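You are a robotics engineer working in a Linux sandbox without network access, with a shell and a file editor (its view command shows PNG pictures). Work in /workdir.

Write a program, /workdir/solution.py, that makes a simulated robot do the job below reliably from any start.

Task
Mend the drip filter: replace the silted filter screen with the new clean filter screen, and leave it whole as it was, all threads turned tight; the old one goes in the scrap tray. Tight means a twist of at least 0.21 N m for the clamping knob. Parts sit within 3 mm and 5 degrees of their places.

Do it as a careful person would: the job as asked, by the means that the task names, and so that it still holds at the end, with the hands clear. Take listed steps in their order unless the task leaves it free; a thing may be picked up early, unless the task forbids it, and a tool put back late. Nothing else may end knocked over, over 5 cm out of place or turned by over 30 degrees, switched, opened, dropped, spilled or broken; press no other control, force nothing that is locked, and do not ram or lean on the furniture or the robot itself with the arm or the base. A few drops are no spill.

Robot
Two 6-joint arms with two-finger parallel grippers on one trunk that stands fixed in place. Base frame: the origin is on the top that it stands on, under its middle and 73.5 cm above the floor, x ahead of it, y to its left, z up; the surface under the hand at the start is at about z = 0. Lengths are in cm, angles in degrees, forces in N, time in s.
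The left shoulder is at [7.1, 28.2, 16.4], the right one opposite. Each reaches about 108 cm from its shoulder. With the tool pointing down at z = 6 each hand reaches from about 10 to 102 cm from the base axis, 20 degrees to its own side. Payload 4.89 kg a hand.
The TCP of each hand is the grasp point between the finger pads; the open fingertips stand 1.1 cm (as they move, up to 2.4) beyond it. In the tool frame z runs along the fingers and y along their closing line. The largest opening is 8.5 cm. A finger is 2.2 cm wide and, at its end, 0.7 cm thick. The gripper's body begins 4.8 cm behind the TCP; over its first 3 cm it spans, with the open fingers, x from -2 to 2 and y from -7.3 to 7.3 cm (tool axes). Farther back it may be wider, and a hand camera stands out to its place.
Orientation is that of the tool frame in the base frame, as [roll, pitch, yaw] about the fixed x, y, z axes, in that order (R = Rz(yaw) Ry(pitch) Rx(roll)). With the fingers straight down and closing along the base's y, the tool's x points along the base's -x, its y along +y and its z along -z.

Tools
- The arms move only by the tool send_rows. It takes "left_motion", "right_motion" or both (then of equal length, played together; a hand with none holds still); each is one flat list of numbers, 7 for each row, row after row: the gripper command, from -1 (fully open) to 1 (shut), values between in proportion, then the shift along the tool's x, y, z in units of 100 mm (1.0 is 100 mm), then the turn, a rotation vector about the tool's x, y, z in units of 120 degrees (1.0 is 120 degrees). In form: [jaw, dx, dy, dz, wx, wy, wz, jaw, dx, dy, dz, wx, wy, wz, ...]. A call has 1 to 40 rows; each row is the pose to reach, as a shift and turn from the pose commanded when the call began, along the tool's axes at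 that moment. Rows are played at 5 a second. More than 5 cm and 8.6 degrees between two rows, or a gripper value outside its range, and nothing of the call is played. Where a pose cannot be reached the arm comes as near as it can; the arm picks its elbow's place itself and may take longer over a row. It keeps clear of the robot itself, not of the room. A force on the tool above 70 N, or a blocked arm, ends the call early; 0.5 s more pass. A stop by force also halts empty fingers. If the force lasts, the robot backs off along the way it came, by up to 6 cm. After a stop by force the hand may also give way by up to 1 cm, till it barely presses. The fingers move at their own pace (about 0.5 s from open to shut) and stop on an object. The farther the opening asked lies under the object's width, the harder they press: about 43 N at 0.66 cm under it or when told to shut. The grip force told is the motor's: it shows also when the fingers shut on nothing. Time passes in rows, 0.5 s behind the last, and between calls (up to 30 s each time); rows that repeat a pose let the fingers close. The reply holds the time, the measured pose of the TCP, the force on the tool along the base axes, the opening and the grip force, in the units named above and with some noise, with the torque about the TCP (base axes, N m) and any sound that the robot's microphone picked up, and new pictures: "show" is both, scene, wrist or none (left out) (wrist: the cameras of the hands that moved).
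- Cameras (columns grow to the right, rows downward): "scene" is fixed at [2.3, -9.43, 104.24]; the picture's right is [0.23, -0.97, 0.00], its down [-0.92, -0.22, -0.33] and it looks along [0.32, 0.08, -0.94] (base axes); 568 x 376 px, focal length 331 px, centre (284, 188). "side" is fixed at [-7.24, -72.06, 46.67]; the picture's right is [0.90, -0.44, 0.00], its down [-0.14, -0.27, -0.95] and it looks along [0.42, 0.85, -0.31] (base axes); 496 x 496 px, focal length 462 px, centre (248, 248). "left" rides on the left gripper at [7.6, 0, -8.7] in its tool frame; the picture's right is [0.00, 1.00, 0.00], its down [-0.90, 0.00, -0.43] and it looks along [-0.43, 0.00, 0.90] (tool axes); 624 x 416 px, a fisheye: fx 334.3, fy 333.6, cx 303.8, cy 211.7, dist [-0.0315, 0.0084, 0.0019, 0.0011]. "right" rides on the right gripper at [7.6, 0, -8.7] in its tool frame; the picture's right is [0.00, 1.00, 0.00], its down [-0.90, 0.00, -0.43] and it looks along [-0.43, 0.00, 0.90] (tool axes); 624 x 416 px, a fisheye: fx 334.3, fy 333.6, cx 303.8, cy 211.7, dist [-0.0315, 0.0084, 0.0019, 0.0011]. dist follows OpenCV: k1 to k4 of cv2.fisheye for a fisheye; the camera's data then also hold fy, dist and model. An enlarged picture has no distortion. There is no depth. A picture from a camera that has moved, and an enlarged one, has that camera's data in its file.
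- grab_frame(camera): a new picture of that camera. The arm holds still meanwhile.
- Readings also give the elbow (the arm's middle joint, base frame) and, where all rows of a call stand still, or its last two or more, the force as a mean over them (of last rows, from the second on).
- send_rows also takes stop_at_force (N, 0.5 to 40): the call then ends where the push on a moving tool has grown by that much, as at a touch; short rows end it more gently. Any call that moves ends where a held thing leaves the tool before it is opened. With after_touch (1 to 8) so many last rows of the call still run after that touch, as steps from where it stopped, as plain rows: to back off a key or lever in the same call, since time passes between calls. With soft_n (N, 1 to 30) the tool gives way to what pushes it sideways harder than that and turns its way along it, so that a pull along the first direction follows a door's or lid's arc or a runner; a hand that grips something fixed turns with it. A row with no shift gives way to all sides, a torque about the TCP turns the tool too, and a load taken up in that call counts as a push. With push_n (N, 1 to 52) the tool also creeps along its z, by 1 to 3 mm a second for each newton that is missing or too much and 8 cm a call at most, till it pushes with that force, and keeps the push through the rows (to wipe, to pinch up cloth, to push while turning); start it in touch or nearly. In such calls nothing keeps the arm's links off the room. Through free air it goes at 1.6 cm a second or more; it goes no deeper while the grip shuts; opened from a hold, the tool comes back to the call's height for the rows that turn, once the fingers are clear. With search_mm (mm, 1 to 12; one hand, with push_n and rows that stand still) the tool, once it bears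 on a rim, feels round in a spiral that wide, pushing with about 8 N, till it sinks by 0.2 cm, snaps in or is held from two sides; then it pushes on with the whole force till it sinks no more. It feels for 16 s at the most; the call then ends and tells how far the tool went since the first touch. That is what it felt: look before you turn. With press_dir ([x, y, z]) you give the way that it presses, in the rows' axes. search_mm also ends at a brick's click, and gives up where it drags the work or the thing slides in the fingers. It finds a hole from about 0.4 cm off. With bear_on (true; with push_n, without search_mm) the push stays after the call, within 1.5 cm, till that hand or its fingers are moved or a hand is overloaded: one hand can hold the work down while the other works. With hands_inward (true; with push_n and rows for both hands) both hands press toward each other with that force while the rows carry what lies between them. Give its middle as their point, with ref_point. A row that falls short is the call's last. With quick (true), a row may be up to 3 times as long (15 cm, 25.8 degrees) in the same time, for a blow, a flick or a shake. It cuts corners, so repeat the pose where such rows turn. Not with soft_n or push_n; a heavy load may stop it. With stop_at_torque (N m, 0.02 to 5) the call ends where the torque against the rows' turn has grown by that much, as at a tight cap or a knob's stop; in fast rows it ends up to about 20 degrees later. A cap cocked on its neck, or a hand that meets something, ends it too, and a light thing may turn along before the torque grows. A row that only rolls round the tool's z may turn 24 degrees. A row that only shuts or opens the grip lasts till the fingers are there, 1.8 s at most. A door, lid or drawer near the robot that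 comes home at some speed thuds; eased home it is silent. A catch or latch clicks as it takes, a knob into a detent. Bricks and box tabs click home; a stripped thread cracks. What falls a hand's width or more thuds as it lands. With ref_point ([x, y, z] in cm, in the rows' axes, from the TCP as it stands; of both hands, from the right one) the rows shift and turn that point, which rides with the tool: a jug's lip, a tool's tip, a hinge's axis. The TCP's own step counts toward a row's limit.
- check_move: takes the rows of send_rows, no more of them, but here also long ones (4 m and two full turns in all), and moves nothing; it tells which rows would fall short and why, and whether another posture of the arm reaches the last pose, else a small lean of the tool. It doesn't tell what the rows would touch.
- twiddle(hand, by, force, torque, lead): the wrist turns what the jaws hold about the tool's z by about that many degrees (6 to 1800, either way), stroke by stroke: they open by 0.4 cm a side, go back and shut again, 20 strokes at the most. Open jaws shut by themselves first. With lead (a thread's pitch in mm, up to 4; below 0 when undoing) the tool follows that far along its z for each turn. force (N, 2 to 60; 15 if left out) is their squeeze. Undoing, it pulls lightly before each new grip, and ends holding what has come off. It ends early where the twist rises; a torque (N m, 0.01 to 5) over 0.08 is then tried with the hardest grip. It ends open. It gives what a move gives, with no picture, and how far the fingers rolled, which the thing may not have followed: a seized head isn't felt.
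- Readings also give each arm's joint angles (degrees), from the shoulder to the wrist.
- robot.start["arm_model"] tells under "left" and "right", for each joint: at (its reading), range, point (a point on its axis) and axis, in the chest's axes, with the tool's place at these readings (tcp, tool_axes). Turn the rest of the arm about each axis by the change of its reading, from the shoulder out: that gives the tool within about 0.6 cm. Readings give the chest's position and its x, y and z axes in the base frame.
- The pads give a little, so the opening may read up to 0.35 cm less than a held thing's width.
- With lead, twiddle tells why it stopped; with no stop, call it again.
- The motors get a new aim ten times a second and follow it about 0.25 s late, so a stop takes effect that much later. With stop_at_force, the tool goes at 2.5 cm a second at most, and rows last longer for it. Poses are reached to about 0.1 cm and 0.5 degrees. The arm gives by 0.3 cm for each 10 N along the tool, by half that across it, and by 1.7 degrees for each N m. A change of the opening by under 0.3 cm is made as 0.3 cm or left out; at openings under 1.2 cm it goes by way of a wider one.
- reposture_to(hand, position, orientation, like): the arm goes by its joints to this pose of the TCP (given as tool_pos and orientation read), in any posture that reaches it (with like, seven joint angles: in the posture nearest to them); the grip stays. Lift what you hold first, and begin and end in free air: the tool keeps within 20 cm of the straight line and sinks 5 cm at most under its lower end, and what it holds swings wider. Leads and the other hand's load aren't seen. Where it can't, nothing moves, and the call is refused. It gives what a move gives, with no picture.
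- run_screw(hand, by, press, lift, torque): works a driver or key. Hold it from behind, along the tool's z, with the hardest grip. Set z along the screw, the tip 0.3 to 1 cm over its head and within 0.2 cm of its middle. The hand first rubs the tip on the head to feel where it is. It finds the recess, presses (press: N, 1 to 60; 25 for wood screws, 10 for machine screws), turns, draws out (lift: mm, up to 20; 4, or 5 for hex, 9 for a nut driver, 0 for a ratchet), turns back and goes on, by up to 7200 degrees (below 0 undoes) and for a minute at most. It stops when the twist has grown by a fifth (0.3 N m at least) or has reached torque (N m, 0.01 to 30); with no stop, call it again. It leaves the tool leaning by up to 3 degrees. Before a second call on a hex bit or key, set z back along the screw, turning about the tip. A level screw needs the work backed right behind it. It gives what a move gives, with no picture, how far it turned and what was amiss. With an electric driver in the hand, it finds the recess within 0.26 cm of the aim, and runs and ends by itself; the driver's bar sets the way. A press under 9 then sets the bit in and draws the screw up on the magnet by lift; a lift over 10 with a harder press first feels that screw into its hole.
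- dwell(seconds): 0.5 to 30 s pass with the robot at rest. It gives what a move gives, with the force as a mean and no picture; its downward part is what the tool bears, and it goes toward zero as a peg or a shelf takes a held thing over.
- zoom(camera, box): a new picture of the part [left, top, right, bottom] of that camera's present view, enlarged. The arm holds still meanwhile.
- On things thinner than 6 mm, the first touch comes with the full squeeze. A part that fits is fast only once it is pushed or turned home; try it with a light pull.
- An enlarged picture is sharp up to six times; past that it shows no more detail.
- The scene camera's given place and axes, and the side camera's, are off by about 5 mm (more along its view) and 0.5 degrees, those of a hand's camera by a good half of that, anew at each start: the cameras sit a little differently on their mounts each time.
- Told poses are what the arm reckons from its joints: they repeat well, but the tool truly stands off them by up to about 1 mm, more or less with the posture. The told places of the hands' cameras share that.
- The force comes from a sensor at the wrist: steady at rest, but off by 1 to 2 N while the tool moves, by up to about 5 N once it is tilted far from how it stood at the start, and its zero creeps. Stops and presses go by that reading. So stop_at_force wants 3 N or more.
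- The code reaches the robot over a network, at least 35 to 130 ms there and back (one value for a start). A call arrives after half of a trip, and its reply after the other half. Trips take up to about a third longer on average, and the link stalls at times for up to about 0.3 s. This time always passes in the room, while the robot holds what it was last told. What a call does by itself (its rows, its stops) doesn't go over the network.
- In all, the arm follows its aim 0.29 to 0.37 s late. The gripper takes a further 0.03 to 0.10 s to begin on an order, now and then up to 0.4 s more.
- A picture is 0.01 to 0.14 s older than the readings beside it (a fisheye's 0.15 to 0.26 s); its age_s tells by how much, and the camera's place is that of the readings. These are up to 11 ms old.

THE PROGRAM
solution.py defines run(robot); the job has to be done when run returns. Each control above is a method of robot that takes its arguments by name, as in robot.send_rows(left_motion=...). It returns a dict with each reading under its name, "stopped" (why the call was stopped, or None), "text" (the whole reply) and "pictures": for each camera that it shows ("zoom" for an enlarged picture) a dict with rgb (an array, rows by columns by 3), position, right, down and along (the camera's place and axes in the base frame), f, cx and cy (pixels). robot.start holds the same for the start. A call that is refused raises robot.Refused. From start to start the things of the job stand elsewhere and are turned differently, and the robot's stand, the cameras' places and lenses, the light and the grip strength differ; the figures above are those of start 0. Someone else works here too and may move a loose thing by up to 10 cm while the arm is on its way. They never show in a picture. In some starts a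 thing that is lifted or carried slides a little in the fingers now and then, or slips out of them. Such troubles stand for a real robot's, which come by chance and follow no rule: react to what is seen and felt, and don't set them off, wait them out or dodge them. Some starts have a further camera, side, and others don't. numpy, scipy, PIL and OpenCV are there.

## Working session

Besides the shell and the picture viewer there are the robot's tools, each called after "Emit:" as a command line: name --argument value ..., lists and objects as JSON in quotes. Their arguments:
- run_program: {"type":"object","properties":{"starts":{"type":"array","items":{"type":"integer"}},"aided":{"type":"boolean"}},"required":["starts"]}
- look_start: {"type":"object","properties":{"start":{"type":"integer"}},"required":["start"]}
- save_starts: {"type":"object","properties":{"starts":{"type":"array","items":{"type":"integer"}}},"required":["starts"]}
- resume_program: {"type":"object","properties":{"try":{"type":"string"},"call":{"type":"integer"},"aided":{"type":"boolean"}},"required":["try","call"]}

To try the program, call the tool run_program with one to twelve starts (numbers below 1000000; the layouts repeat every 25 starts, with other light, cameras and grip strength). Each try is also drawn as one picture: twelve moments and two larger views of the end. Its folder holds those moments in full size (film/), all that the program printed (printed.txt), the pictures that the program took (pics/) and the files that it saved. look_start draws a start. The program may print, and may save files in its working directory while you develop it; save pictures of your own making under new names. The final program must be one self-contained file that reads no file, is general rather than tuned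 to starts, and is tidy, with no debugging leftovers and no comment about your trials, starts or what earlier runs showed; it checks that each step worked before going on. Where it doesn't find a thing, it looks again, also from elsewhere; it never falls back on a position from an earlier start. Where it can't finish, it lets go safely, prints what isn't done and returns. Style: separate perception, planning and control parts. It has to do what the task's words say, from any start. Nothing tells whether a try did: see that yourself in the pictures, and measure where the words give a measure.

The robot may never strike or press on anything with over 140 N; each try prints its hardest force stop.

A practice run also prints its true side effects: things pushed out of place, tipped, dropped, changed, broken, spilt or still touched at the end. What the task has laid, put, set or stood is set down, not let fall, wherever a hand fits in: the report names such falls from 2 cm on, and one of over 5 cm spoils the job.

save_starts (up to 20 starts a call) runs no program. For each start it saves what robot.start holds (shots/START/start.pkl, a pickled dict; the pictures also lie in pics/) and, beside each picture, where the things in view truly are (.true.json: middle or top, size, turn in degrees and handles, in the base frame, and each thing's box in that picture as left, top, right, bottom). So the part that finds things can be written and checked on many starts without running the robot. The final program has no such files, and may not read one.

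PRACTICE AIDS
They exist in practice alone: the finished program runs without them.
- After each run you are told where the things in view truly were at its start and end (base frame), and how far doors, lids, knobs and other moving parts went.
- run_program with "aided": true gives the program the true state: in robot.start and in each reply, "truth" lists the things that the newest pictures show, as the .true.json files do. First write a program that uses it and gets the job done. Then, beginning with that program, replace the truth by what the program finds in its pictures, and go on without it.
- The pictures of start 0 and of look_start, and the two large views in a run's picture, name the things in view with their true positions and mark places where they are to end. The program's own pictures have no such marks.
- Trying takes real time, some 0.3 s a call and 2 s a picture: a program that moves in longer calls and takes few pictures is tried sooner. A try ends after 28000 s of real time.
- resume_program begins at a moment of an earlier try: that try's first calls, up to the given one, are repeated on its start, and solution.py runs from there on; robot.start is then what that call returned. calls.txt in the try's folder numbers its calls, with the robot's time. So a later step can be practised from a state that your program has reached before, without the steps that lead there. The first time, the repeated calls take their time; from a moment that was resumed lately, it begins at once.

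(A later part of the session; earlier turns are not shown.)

```bash
cd /workdir; mkdir -p v; cat > mont.py <<'E'
import sys,cv2,numpy as np
def mont(files,out,cols=3,scale=1.0,labels=None):
    ims=[cv2.imread(f) if isinstance(f,str) else f for f in files]
    ims=[cv2.resize(i,None,fx=scale,fy=scale,interpolation=cv2.INTER_AREA if scale<1 else cv2.INTER_CUBIC) for i in ims]
    h=max(i.shape[0] for i in ims);w=max(i.shape[1] for i in ims)
    rows=(len(ims)+cols-1)//cols
    M=np.zeros((rows*h,cols*w,3),np.uint8)
    for k,i in enumerate(ims):
        r,c=divmod(k,cols);M[r*h:r*h+i.shape[0],c*w:c*w+i.shape[1]]=i
        l=labels[k] if labels else (files[k][-28:] if isinstance(files[k],str) else str(k))
        cv2.putText(M,l,(c*w+3,r*h+14),0,0.45,(0,0,0),3);cv2.putText(M,l,(c*w+3,r*h+14),0,0.45,(0,255,255),1)
    cv2.imwrite(out,M)
if __name__=='__main__':
    mont(sys.argv[4:],sys.argv[1],int(sys.argv[2]),float(sys.argv[3]))
E
python3 mont.py v/a.png 3 1 $(for i in 0 1 2 3 4 5 6 7 8 9 10 11; do echo shots/$i/pics/000_scene.png; done)
python3 mont.py v/b.png 3 1 $(for i in 12 13 14 15 16 17 18 19 20 21 22 23; do echo shots/$i/pics/000_scene.png; done)
```

```text
(no output)
```

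View /workdir/v/a.png

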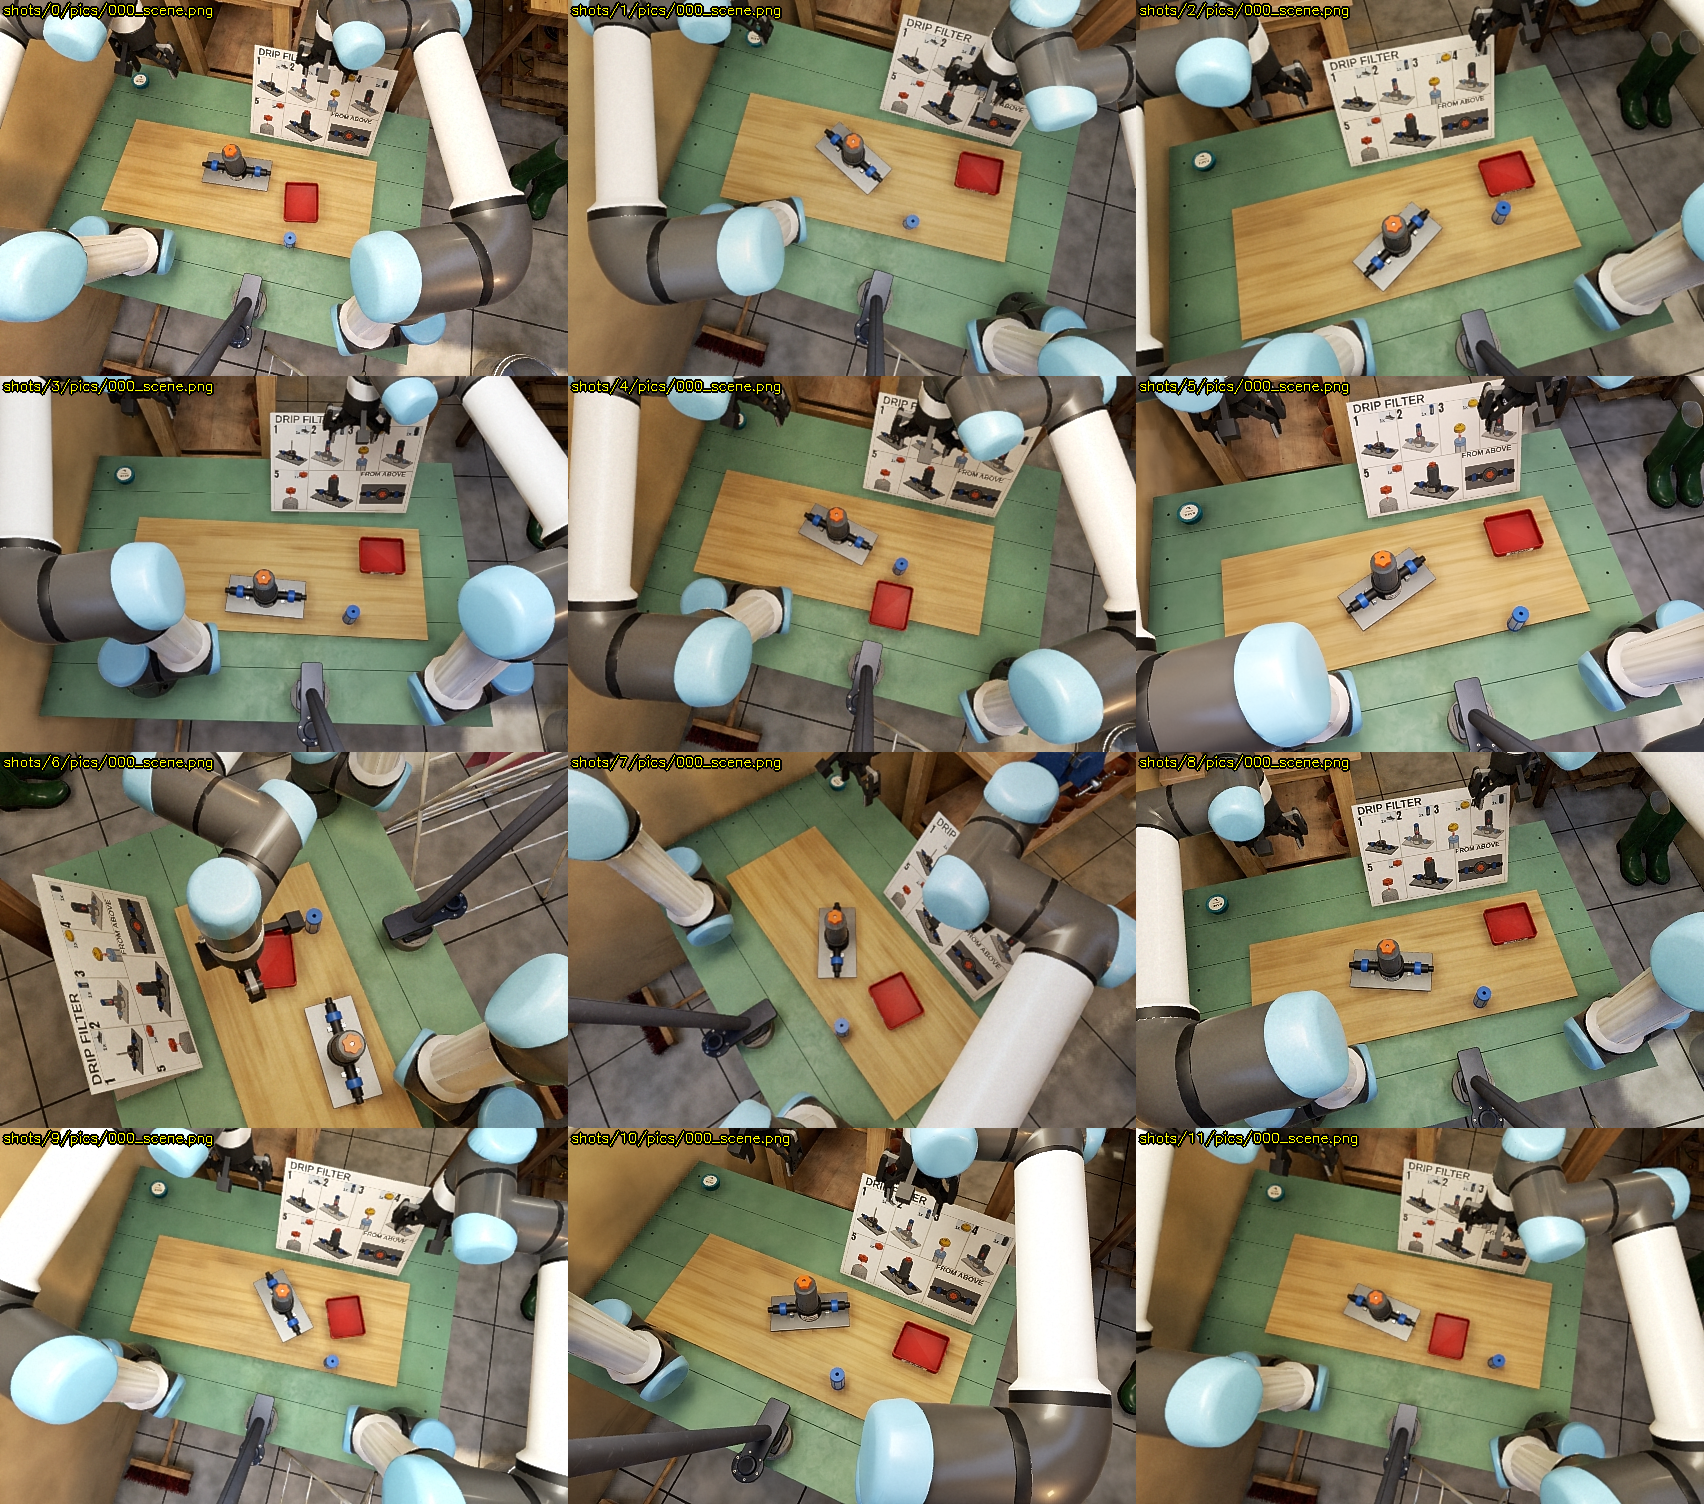

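View /workdir/v/b.png

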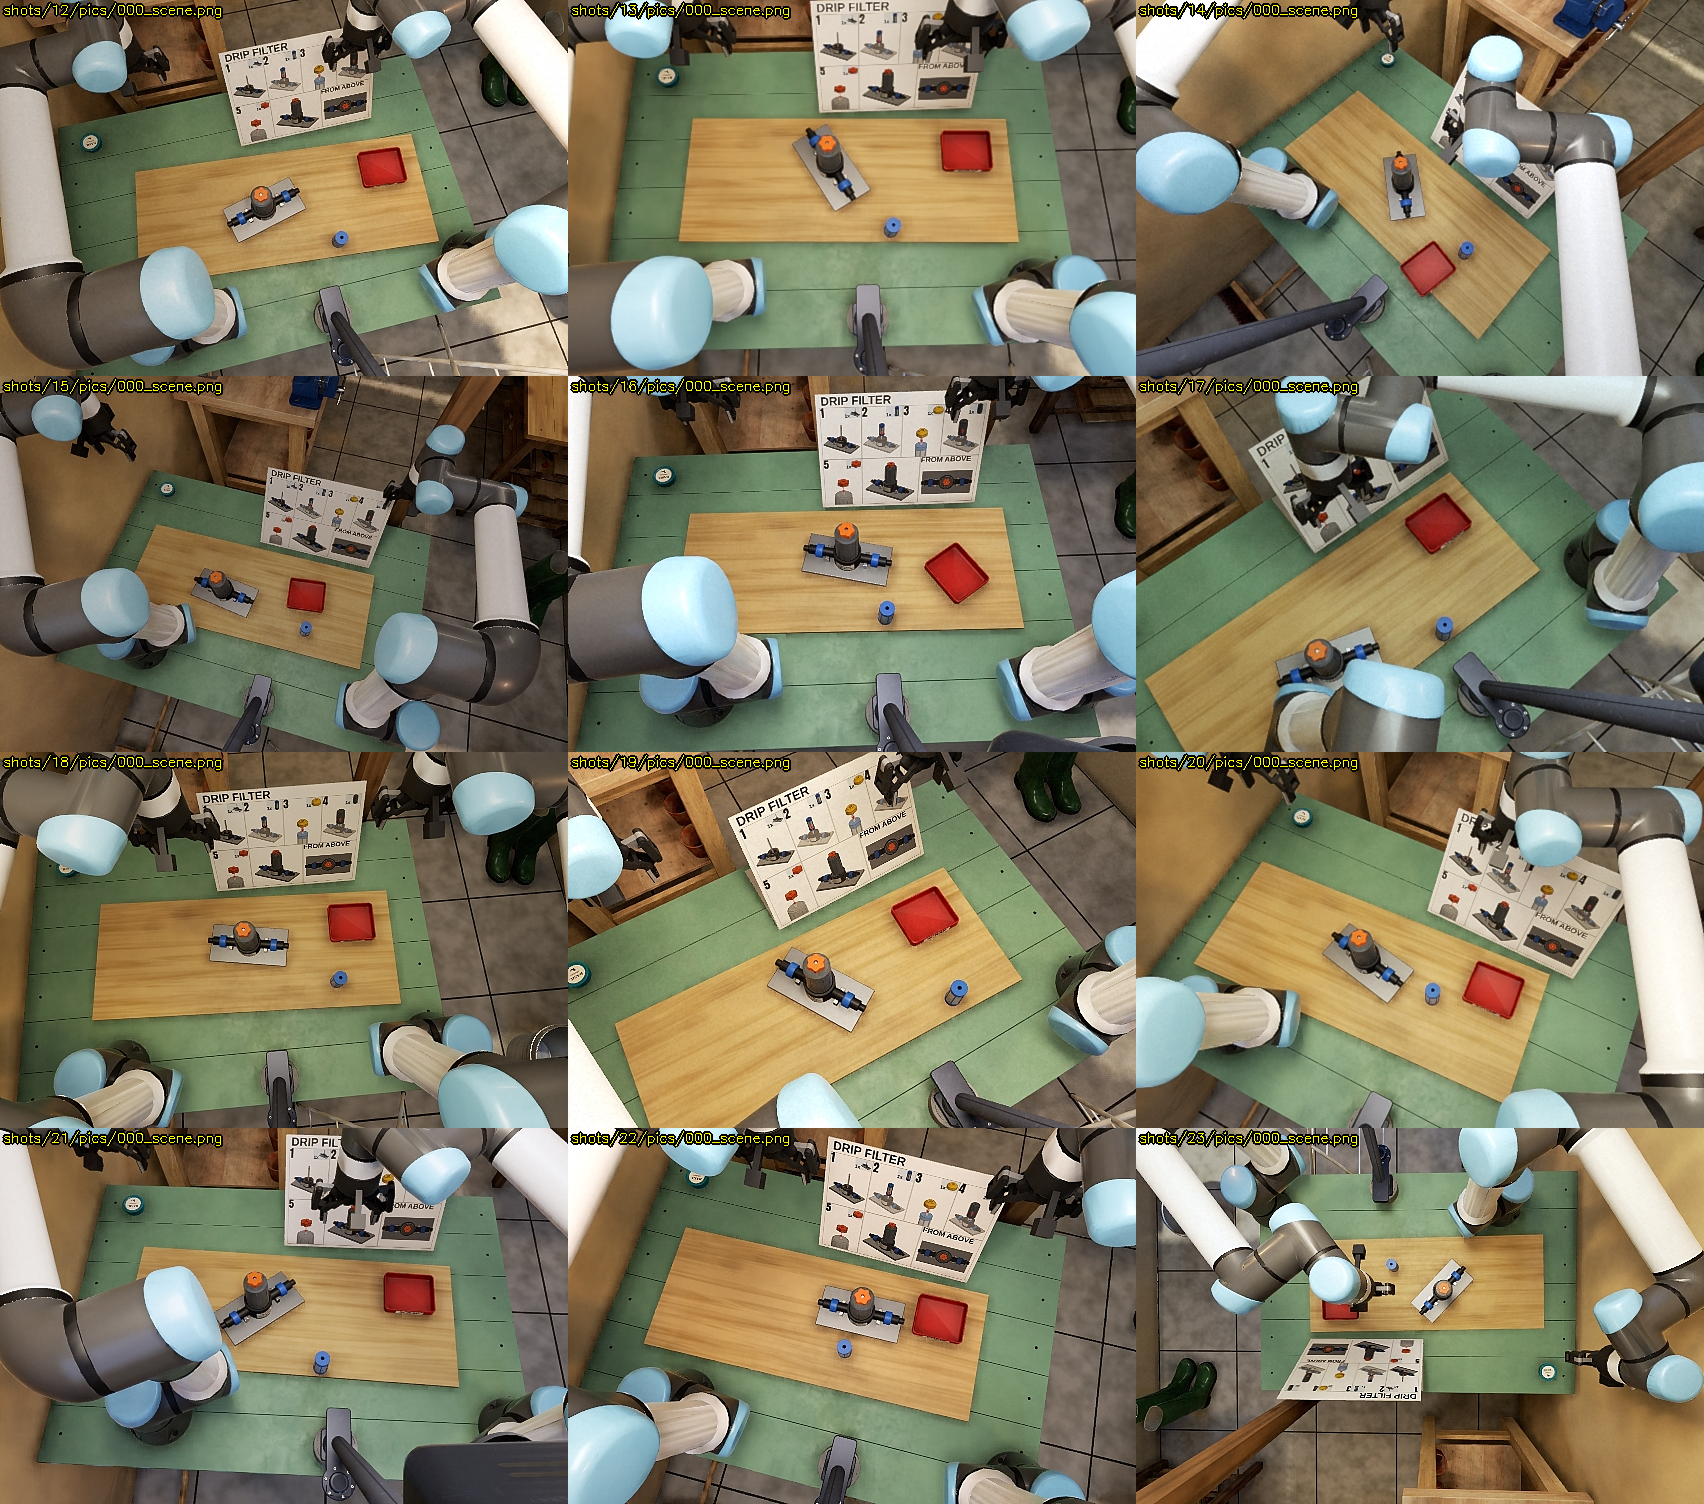

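```bash
cd /workdir; cat > solution.py <<'E'
import numpy as np, cv2
def sv(n,p): cv2.imwrite(n+'.png',p['rgb'][:,:,::-1])
def run(robot):
    r=robot.zoom(camera='scene',box=[240,10,425,135]); print(r['text']); p=r['pictures']['zoom']; print({k:(v if k!='rgb' else v.shape) for k,v in p.items()})
    r=robot.zoom(camera='scene',box=[245,30,335,90])
    r=robot.zoom(camera='scene',box=[330,30,420,90])
    r=robot.zoom(camera='scene',box=[245,75,335,135])
    r=robot.zoom(camera='scene',box=[230,135,330,215])
    r=robot.grab_frame(camera='side'); print(r['text'])
    r=robot.zoom(camera='side',box=[180,200,380,400])
    print([m for m in dir(robot)])
E
```

```text
(no output)
```

Emit:
run_program --starts '[16]' --aided true

```text
start 16: the program ran to its end; ended at 1 s after 7 calls; force stops 0; side effects: none; picture: runs/003_start16/film.png
truly, at the start (base frame, cm): filter head middle [38.1, 7.8, 9.4], turned -103.0 degrees; clean filter screen middle [22.3, -0.9, 4.9], turned 12.0 degrees; filter housing middle [38.1, 7.8, 11.6], turned -103.0 degrees; clamping knob middle [38.1, 7.8, 17.5], turned -103.0 degrees; filter scrap top [33.1, -19.6, 1.3], turned 34.0 degrees; drip filter leaflet middle [64.3, -6.8, 13.3], turned -90.0 degrees; scrap tray middle [33.1, -19.6, 2.2], turned 34.0 degrees; basil seed tin lid middle [66.0, 59.2, 1.8], turned 95.0 degrees; basil seed tin middle [66.0, 59.2, 1.0], turned 95.0 degrees
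truly, at the end (base frame, cm): filter head middle [38.1, 7.8, 9.4], turned -103.0 degrees; clean filter screen middle [22.3, -0.9, 4.9], turned 12.0 degrees; filter housing middle [38.1, 7.8, 11.6], turned -103.0 degrees; clamping knob middle [38.1, 7.8, 17.5], turned -103.0 degrees; filter scrap top [33.1, -19.6, 1.3], turned 34.0 degrees; drip filter leaflet middle [64.3, -6.8, 13.3], turned -90.0 degrees; scrap tray middle [33.1, -19.6, 2.2], turned 34.0 degrees; basil seed tin lid middle [66.0, 59.2, 1.8], turned 95.0 degrees; basil seed tin middle [66.0, 59.2, 1.0], turned 95.0 degrees
3.01 times; it has an f, cx and cy of its own
{'position': array([ -7.48,   7.46, 103.98]), 'right': array([-0.0339, -0.9994,  0.    ]), 'down': array([-0.9189,  0.0312, -0.3934]), 'along': array([ 0.3931, -0.0133, -0.9194]), 'f': 1293.1, 'cx': 138.1, 'cy': 535.4, 'age_s': 0.032, 'rgb': (376, 568, 3)}
taken
['Refused', '__class__', '__delattr__', '__dict__', '__dir__', '__doc__', '__eq__', '__firstlineno__', '__format__', '__ge__', '__getattr__', '__getattribute__', '__getstate__', '__gt__', '__hash__', '__init__', '__init_subclass__', '__le__', '__lt__', '__module__', '__ne__', '__new__', '__reduce__', '__reduce_ex__', '__repr__', '__setattr__', '__sizeof__', '__static_attributes__', '__str__', '__subclasshook__', '__weakref__', '_answer', '_n', 'start']
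```

```bash
cd /workdir; ls -R runs/003_start16; cat runs/003_start16/calls.txt; cat runs/003_start16/printed.txt | head -30; python3 mont.py v/a.png 3 1 runs/003_start16/pics/*zoom*.png
```

```text
runs/003_start16:
calls.txt
film
film.png
pics
printed.txt
solution.py

runs/003_start16/film:
00_0s.png
01_0s.png
02_0s.png
03_0s.png
04_0s.png
05_0s.png
06_1s.png
07_1s.png
08_1s.png
09_1s.png
10_1s.png
11_1s.png

runs/003_start16/pics:
000_left.json
000_left.png
000_right.json
000_right.png
000_scene.json
000_scene.png
000_side.json
000_side.png
001_zoom.json
001_zoom.png
002_zoom.json
002_zoom.png
003_zoom.json
003_zoom.png
004_zoom.json
004_zoom.png
005_zoom.json
005_zoom.png
006_side.json
006_side.png
007_zoom.json
007_zoom.png
1 0.1 s zoom
2 0.2 s zoom
3 0.3 s zoom
4 0.3 s zoom
5 0.4 s zoom
6 0.5 s grab_frame
7 0.6 s zoom
3.01 times; it has an f, cx and cy of its own
{'position': array([ -7.48,   7.46, 103.98]), 'right': array([-0.0339, -0.9994,  0.    ]), 'down': array([-0.9189,  0.0312, -0.3934]), 'along': array([ 0.3931, -0.0133, -0.9194]), 'f': 1293.1, 'cx': 138.1, 'cy': 535.4, 'age_s': 0.032, 'rgb': (376, 568, 3)}
taken
['Refused', '__class__', '__delattr__', '__dict__', '__dir__', '__doc__', '__eq__', '__firstlineno__', '__format__', '__ge__', '__getattr__', '__getattribute__', '__getstate__', '__gt__', '__hash__', '__init__', '__init_subclass__', '__le__', '__lt__', '__module__', '__ne__', '__new__', '__reduce__', '__reduce_ex__', '__repr__', '__setattr__', '__sizeof__', '__static_attributes__', '__str__', '__subclasshook__', '__weakref__', '_answer', '_n', 'start']
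```

View /workdir/v/a.png

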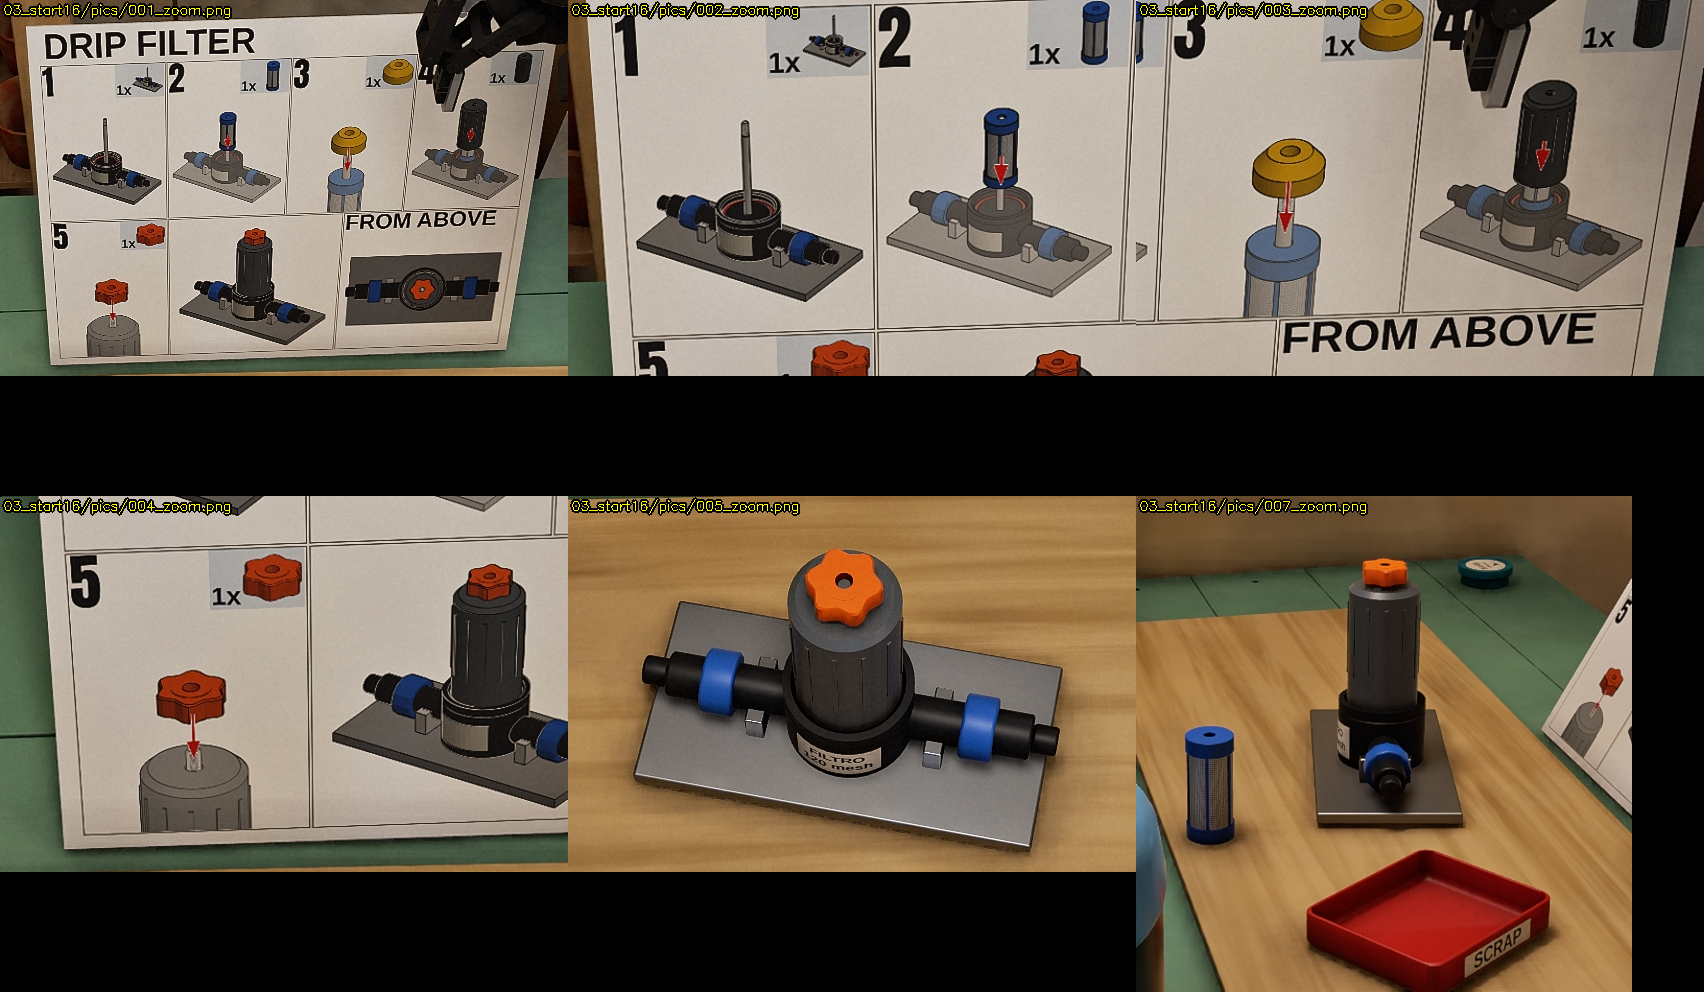

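```bash
cd /workdir; mkdir -p dev; cat > dev/lib0.py <<'E'
import numpy as np, cv2, pickle
from scipy.spatial.transform import Rotation as Rot
def down(yaw=0.0):
    return Rot.from_euler('xyz',[180,0,180+yaw],degrees=True).as_matrix()
def jaw_of(w): return float(np.clip(1-2*w/8.5,-1,1))
class Arm:
    def __init__(s,robot,side):
        s.robot=robot; s.side=side; s.take(robot.start); s.jaw=-1.0 if s.width>8.3 else (1.0 if s.r[side+'_finger_force']>1 else jaw_of(s.width))
    def take(s,r):
        s.r=r; h=s.side
        if h+'_tool_pos' in r:
            s.pos=np.array(r[h+'_tool_pos'],float); s.R=Rot.from_euler('xyz',r[h+'_orientation'],degrees=True).as_matrix()
            s.width=r[h+'_gripper_width']; s.force=np.array(r[h+'_contact_force']); s.moment=np.array(r[h+'_moment'])
        return r
    def show(s,t=''):
        r=s.r;h=s.side
        print(t,'t',r.get('clock'),s.pos,r[h+'_orientation'],'w',s.width,'g',r[h+'_finger_force'],'F',s.force,'M',s.moment,r['stopped'])
    def rows(s,pos,R,step=4.0,astep=8.0,hold=0):
        d=s.R.T@(np.array(pos)-s.pos); w=Rot.from_matrix(s.R.T@R).as_rotvec(degrees=True)
        n=max(1,int(np.ceil(max(np.linalg.norm(d)/step,np.linalg.norm(w)/astep))))
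        out=[]
        for k in list(range(1,n+1))+[n]*hold:
            out+=[s.jaw,*(d*k/n/10),*(w*k/n/120)]
        return [float(x) for x in out]
    def move(s,pos=None,R=None,step=4.0,astep=8.0,hold=0,**kw):
        pos=s.pos if pos is None else pos; R=s.R if R is None else R
        return s.take(s.robot.send_rows(**{s.side+'_motion':s.rows(pos,R,step,astep,hold)},**kw))
    def grip(s,w,n=1):
        s.jaw=jaw_of(w)
        return s.take(s.robot.send_rows(**{s.side+'_motion':[s.jaw,0,0,0,0,0,0]*n}))
    def pic(s): return s.robot.grab_frame(camera=s.side)
def truth(r,name):
    for t in r.get('truth',[]):
        if t['name']==name: return t
def ptruth(r,skip=('leaflet','basil','board','scrap')):
    T=r.get('truth',[])
    if isinstance(T,dict): T=T['things']
    for t in T:
        if not any(k in t['name'] for k in skip): print('   ',{k:v for k,v in t.items() if k!='box'})
E
cat > dev/e1.py <<'E'
def run(robot):
    print(type(robot.start['truth']), robot.start['truth'] if not isinstance(robot.start['truth'],list) else robot.start['truth'][:1])
    L=Arm(robot,'left');R=Arm(robot,'right')
    R.move([R.pos[0],R.pos[1],42]);R.show()
    k=np.array([38.1,7.8])
    Rr=Rot.from_euler('z',-90,degrees=True).as_matrix()
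    R.move([35,-35,40]);R.show()
    L.move([k[0],k[1],30],down());L.show()
    L.move([k[0],k[1],30],down(),hold=1);L.show()
    L.move([k[0],k[1],30],down(),hold=1);L.show()
    r=L.pic(); ptruth(r)
    L.move([k[0],k[1],22],down());L.show()
    r=L.pic()
    r=robot.zoom(camera='left',box=[244,200,364,280]); print(r['text'],{k:v for k,v in r['pictures']['zoom'].items() if k!='rgb'})
    L.grip(5.0);L.show()
    L.move([k[0],k[1],18.2],down(),step=1);L.show()
    r=L.pic()
    r=L.take(robot.twiddle(hand='left',by=-90,force=30,lead=-1.0)); print(r['text'])
    r=L.pic(); ptruth(r)
E
cat dev/lib0.py dev/e1.py > solution.py
```

```text
(no output)
```

Emit:
run_program --starts '[16]' --aided true

```text
start 16: the program ran to its end; ended at 30 s after 14 calls; force stops 0; side effects: none; picture: runs/004_start16/film.png
truly, at the start (base frame, cm): filter head middle [38.1, 7.8, 9.4], turned -103.0 degrees; clean filter screen middle [22.3, -0.9, 4.9], turned 12.0 degrees; filter housing middle [38.1, 7.8, 11.6], turned -103.0 degrees; clamping knob middle [38.1, 7.8, 17.5], turned -103.0 degrees; filter scrap top [33.1, -19.6, 1.3], turned 34.0 degrees; drip filter leaflet middle [64.3, -6.8, 13.3], turned -90.0 degrees; scrap tray middle [33.1, -19.6, 2.2], turned 34.0 degrees; basil seed tin lid middle [66.0, 59.2, 1.8], turned 95.0 degrees; basil seed tin middle [66.0, 59.2, 1.0], turned 95.0 degrees
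truly, at the end (base frame, cm): filter head middle [38.1, 7.9, 9.4], turned -103.0 degrees; clean filter screen middle [22.3, -0.9, 4.9], turned 12.0 degrees; filter housing middle [38.1, 7.9, 11.6], turned -103.0 degrees; clamping knob middle [38.1, 7.9, 17.5], turned -13.0 degrees; filter scrap top [33.1, -19.6, 1.3], turned 34.0 degrees; filter parts board middle [36.2, 8.1, 0.5], turned -91.0 degrees; drip filter leaflet middle [64.3, -6.8, 13.3], turned -90.0 degrees; scrap tray middle [33.1, -19.6, 2.2], turned 34.0 degrees
 head', 'centre': [38.1, 7.8, 9.4], 'size': [22.8, 11.0, 17.0], 'yaw': -103.0, 'tilt': 0, 'foot_top_z': [0.9, 17.9]}
    {'name': 'clean filter screen', 'centre': [22.3, -0.9, 4.9], 'size': [3.3, 3.3, 8.0], 'yaw': 12.0, 'tilt': 0, 'foot_top_z': [0.9, 8.9]}
    {'name': 'filter housing', 'centre': [38.1, 7.8, 11.6], 'size': [5.5, 5.5, 10.3], 'yaw': -103.0, 'tilt': 0, 'foot_top_z': [6.4, 16.7]}
    {'name': 'clamping knob', 'centre': [38.1, 7.8, 17.5], 'size': [3.2, 3.2, 1.6], 'yaw': -103.0, 'tilt': 0, 'foot_top_z': [16.7, 18.3]}
 t 9.6 [38.07  7.75 22.01] [179.9, 0.3, -180.0] w 8.53 g 0.1 F [ 0.2 -1.1 -0.1] M [0.17 0.02 0.03] None
5.06 times; it has an f, cx and cy of its own {'position': array([30.31,  7.78, 30.61]), 'right': array([3.e-04, 1.e+00, 1.e-03]), 'down': array([ 9.002e-01, -8.000e-04,  4.356e-01]), 'along': array([ 4.356e-01,  8.000e-04, -9.002e-01]), 'f': 1692.9, 'cx': 310.7, 'cy': 163.6, 'age_s': 0.188}
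 t 11.0 [38.06  7.8  22.01] [-180.0, 0.3, -180.0] w 5.05 g 0.1 F [ 0.8 -1.3  0.5] M [0.19 0.11 0.03] None
 t 12.6 [38.12  7.84 18.37] [179.8, -0.2, -180.0] w 5.08 g 2.1 F [0.8 0.9 4.8] M [0.21 0.17 0.03] None
clock: 29.5
left_tool_pos: [38.11, 7.82, 19.0]
left_orientation: [179.8, 0.2, -90.6]
left_contact_force: [0.4, 0.3, -0.9]
left_mean force: [0.51, 0.47, -0.77]
left_moment: [-0.04, 0.05, 0.01]
left_gripper_width: 4.99
left_finger_force: 0.0
left_joint angles: [30.2, -1.2, 0.0, 114.7, 113.2, 90.1, 119.6]
left_elbow: [4.89, 41.8, 58.89]
right_tool_pos: [35.02, -35.01, 39.99]
right_orientation: [180.0, 0.0, -180.0]
right_contact_force: [0.1, 0.2, -0.3]
right_mean force: [0.08, 0.16, -0.32]
right_moment: [-0.05, 0.05, 0.0]
right_gripper_width: 8.53
right_finger_force: 0.1
right_joint angles: [-13.1, -29.6, 0.0, 103.6, 74.0, 90.0, -13.2]
right_elbow: [-14.3, -36.51, 53.39]
chest position: [0.0, -0.0, 16.4]
chest axes: [[1.0, 0.0, 0.0], [0.0, 1.0, 0.0], [0.0, 0.0, 1.0]]
fingers rolled: -90.0
strokes: 3
    {'name': 'filter head', 'centre': [38.1, 7.9, 9.4], 'size': [22.8, 11.0, 17.0], 'yaw': -103.0, 'tilt': 0, 'foot_top_z': [0.9, 17.9]}
    {'name': 'clean filter screen', 'centre': [22.3, -0.9, 4.9], 'size': [3.3, 3.3, 8.0], 'yaw': 12.0, 'tilt': 0, 'foot_top_z': [0.9, 8.9]}
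    {'name': 'filter housing', 'centre': [38.1, 7.9, 11.6], 'size': [5.5, 5.5, 10.3], 'yaw': -103.0, 'tilt': 0, 'foot_top_z': [6.4, 16.7]}
    {'name': 'clamping knob', 'centre': [38.1, 7.9, 17.5], 'size': [3.2, 3.2, 1.6], 'yaw': -13.0, 'tilt': 0, 'foot_top_z': [16.7, 18.3]}
```

```bash
cd /workdir; head -8 runs/004_start16/printed.txt | cut -c1-250; cat runs/004_start16/calls.txt | tr '\n' ';'; python3 mont.py v/a.png 3 1 $(ls runs/004_start16/pics/*.png | grep -v /000)
```

```text
<class 'list'> [{'name': 'filter head', 'centre': [38.1, 7.8, 9.4], 'size': [22.8, 11.0, 17.0], 'yaw': -103.0, 'tilt': 0, 'foot_top_z': [0.9, 17.9]}]
 t 1.2 [ 52.69 -19.15  41.98] [180.0, 0.0, 180.0] w 8.53 g 0.0 F [-0.4  0.  -0.2] M [ 0.   -0.03 -0.01] None
 t 3.2 [ 35.   -35.02  39.97] [179.8, 0.1, -180.0] w 8.53 g 0.0 F [-0.2  0.  -0.3] M [-0.03 -0.01 -0.01] None
 t 5.7 [38.12  7.76 29.91] [179.9, 0.0, -180.0] w 8.53 g 0.1 F [ 0.9  0.4 -0.1] M [-0.06  0.12  0.  ] None
 t 6.9 [38.13  7.87 30.03] [180.0, -0.1, -180.0] w 8.53 g 0.1 F [ 0.9 -0.4 -0.8] M [0.05 0.12 0.01] None
 t 8.1 [38.12  7.76 30.04] [180.0, -0.1, -180.0] w 8.53 g 0.1 F [ 0.8 -0.4 -0.6] M [0.05 0.11 0.01] None
    {'name': 'filter head', 'centre': [38.1, 7.8, 9.4], 'size': [22.8, 11.0, 17.0], 'yaw': -103.0, 'tilt': 0, 'foot_top_z': [0.9, 17.9]}
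    {'name': 'clean filter screen', 'centre': [22.3, -0.9, 4.9], 'size': [3.3, 3.3, 8.0], 'yaw': 12.0, 'tilt': 0, 'foot_top_z': [0.9, 8.9]}
1 1.2 s send_rows;2 3.2 s send_rows;3 5.7 s send_rows;4 6.9 s send_rows;5 8.1 s send_rows;6 8.2 s grab_frame;7 9.6 s send_rows;8 9.7 s grab_frame;9 9.8 s zoom;10 11.0 s send_rows;11 12.6 s send_rows;12 12.6 s grab_frame;13 29.5 s twiddle;14 29.6 s grab_frame;
```

View /workdir/v/a.png

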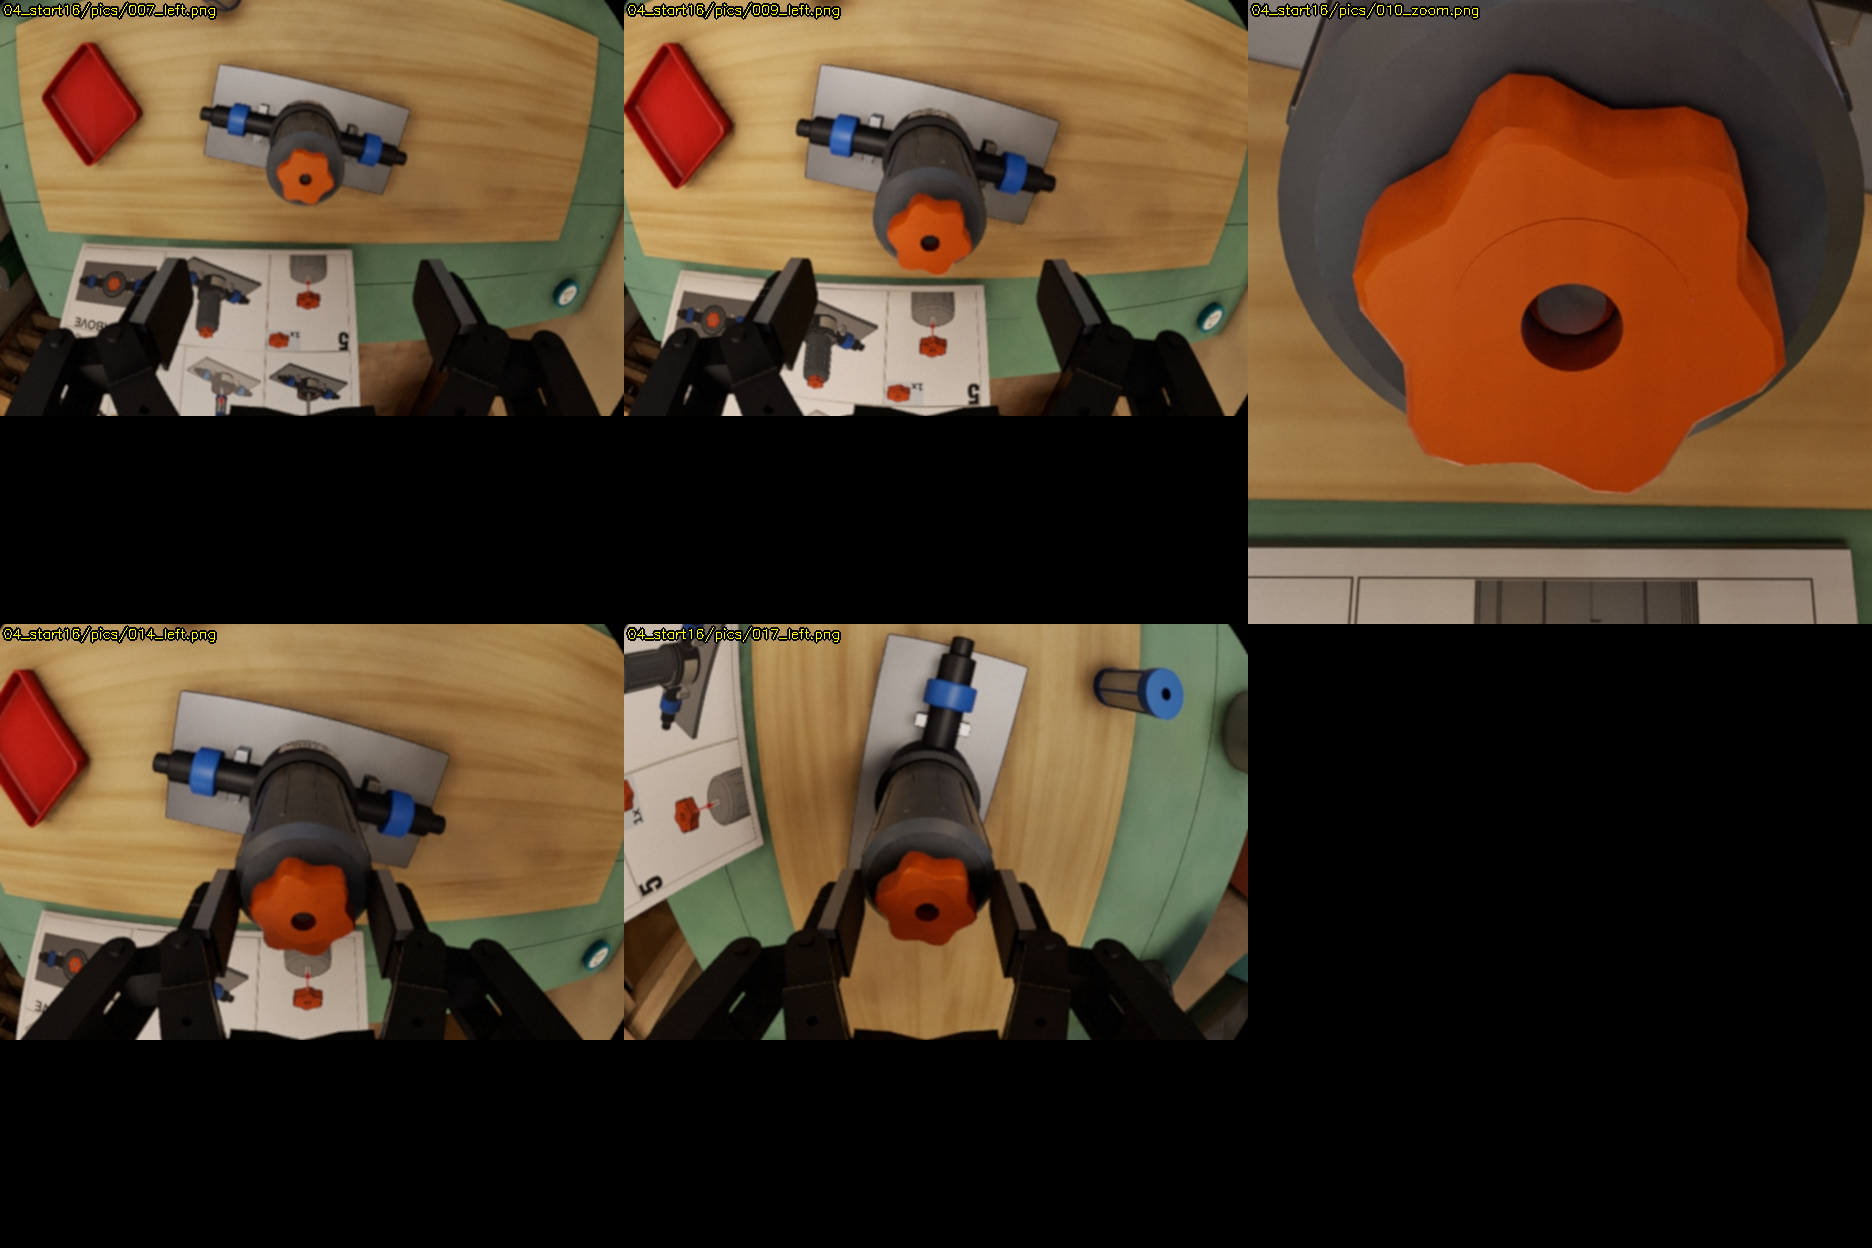

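```bash
cd /workdir; cat > dev/e1.py <<'E'
import time
def brief(r):
    return ' | '.join(l for l in r['text'].split('\n') if not any(k in l for k in ('right_','chest','elbow')))
def run(robot):
    L=Arm(robot,'left');R=Arm(robot,'right')
    for i in range(6):
        r=L.take(robot.twiddle(hand='left',by=-360,force=30,lead=-1.25)); print(brief(r))
        r=L.pic(); ptruth(r,skip=('leaflet','basil','board','scrap','screen','housing'))
        if L.r['left_finger_force']>1: break
E
cat dev/lib0.py dev/e1.py > solution.py
```

```text
(no output)
```

Emit:
resume_program --try "runs/004_start16" --call 13 --aided true

```text
start 16: the program ran to its end; ended at 241 s after 12 calls; force stops 0; side effects: filter knob is still touched; picture: runs/005_start16/film.png
truly, at the start (base frame, cm): filter head middle [38.1, 7.8, 9.4], turned -103.0 degrees; clean filter screen middle [22.3, -0.9, 4.9], turned 12.0 degrees; filter housing middle [38.1, 7.8, 11.6], turned -103.0 degrees; clamping knob middle [38.1, 7.8, 17.5], turned -103.0 degrees; filter scrap top [33.1, -19.6, 1.3], turned 34.0 degrees; drip filter leaflet middle [64.3, -6.8, 13.3], turned -90.0 degrees; scrap tray middle [33.1, -19.6, 2.2], turned 34.0 degrees; basil seed tin lid middle [66.0, 59.2, 1.8], turned 95.0 degrees; basil seed tin middle [66.0, 59.2, 1.0], turned 95.0 degrees
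truly, at the end (base frame, cm): filter head middle [38.1, 7.8, 9.4], turned -103.0 degrees; clean filter screen middle [22.3, -0.9, 4.9], turned 12.0 degrees; filter housing middle [38.1, 7.9, 11.6], turned -103.0 degrees; clamping knob middle [38.1, 7.8, 18.8], turned -2.0 degrees; filter scrap top [33.1, -19.6, 1.3], turned 34.0 degrees; filter parts board middle [36.2, 8.1, 0.5], turned -91.0 degrees; drip filter leaflet middle [64.3, -6.8, 13.3], turned -90.0 degrees; scrap tray middle [33.1, -19.6, 2.2], turned 34.0 degrees
 | left_orientation: [178.9, 0.5, -91.8] | left_contact_force: [0.8, -0.6, -0.4] | left_mean force: [0.84, -0.55, -0.44] | left_moment: [0.07, 0.11, 0.03] | left_gripper_width: 4.87 | left_finger_force: 0.1 | left_joint angles: [30.1, -1.0, 0.0, 113.7, 111.5, 90.0, 118.3] | fingers rolled: -360.0 | strokes: 3
    {'name': 'filter head', 'centre': [38.1, 7.9, 9.4], 'size': [22.8, 11.0, 17.0], 'yaw': -103.0, 'tilt': 0, 'foot_top_z': [0.9, 17.9]}
    {'name': 'clamping knob', 'centre': [38.1, 7.9, 17.9], 'size': [3.2, 3.2, 1.6], 'yaw': -4.0, 'tilt': 0, 'foot_top_z': [17.1, 18.7]}
clock: 170.6 | left_tool_pos: [38.12, 7.9, 19.52] | left_orientation: [179.2, -0.6, -91.8] | left_contact_force: [0.6, -0.6, -0.1] | left_mean force: [0.55, -0.42, -0.07] | left_moment: [0.09, 0.09, 0.01] | left_gripper_width: 4.77 | left_finger_force: 0.1 | left_joint angles: [29.6, -1.6, 0.0, 114.3, 112.2, 89.1, 117.8] | fingers rolled: -360.0 | strokes: 3
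    {'name': 'filter head', 'centre': [38.1, 7.8, 9.4], 'size': [22.8, 11.0, 17.0], 'yaw': -103.0, 'tilt': 0, 'foot_top_z': [0.9, 17.9]}
    {'name': 'clamping knob', 'centre': [38.1, 7.8, 18.0], 'size': [3.2, 3.2, 1.6], 'yaw': -3.0, 'tilt': 0, 'foot_top_z': [17.2, 18.8]}
clock: 207.4 | left_tool_pos: [38.09, 7.88, 19.59] | left_orientation: [-179.9, -0.6, -91.7] | left_contact_force: [1.7, -1.0, 0.0] | left_mean force: [1.55, -1.01, 0.03] | left_moment: [0.16, 0.25, 0.01] | left_gripper_width: 4.77 | left_finger_force: 0.0 | left_joint angles: [29.9, -2.0, 0.0, 114.7, 113.1, 89.6, 118.2] | fingers rolled: -360.0 | strokes: 3
    {'name': 'filter head', 'centre': [38.1, 7.8, 9.4], 'size': [22.8, 11.0, 17.0], 'yaw': -103.0, 'tilt': 0, 'foot_top_z': [0.9, 17.9]}
    {'name': 'clamping knob', 'centre': [38.1, 7.8, 18.2], 'size': [3.2, 3.2, 1.6], 'yaw': -2.0, 'tilt': 0, 'foot_top_z': [17.4, 19.0]}
clock: 240.6 | left_tool_pos: [38.12, 7.9, 20.2] | left_orientation: [-179.3, 0.1, -91.5] | left_contact_force: [1.2, 0.0, -0.6] | left_moment: [0.0, 0.17, 0.02] | left_gripper_width: 3.16 | left_finger_force: 39.4 | left_joint angles: [30.3, -2.3, 0.0, 114.1, 112.3, 90.5, 118.9] | fingers rolled: -360.0 | strokes: 3 | stopped: it has come off its thread and is still held
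    {'name': 'filter head', 'centre': [38.1, 7.8, 9.4], 'size': [22.8, 11.0, 17.0], 'yaw': -103.0, 'tilt': 0, 'foot_top_z': [0.9, 17.9]}
    {'name': 'clamping knob', 'centre': [38.1, 7.8, 18.8], 'size': [3.2, 3.2, 1.6], 'yaw': -2.0, 'tilt': 1, 'foot_top_z': [17.9, 19.6]}
```

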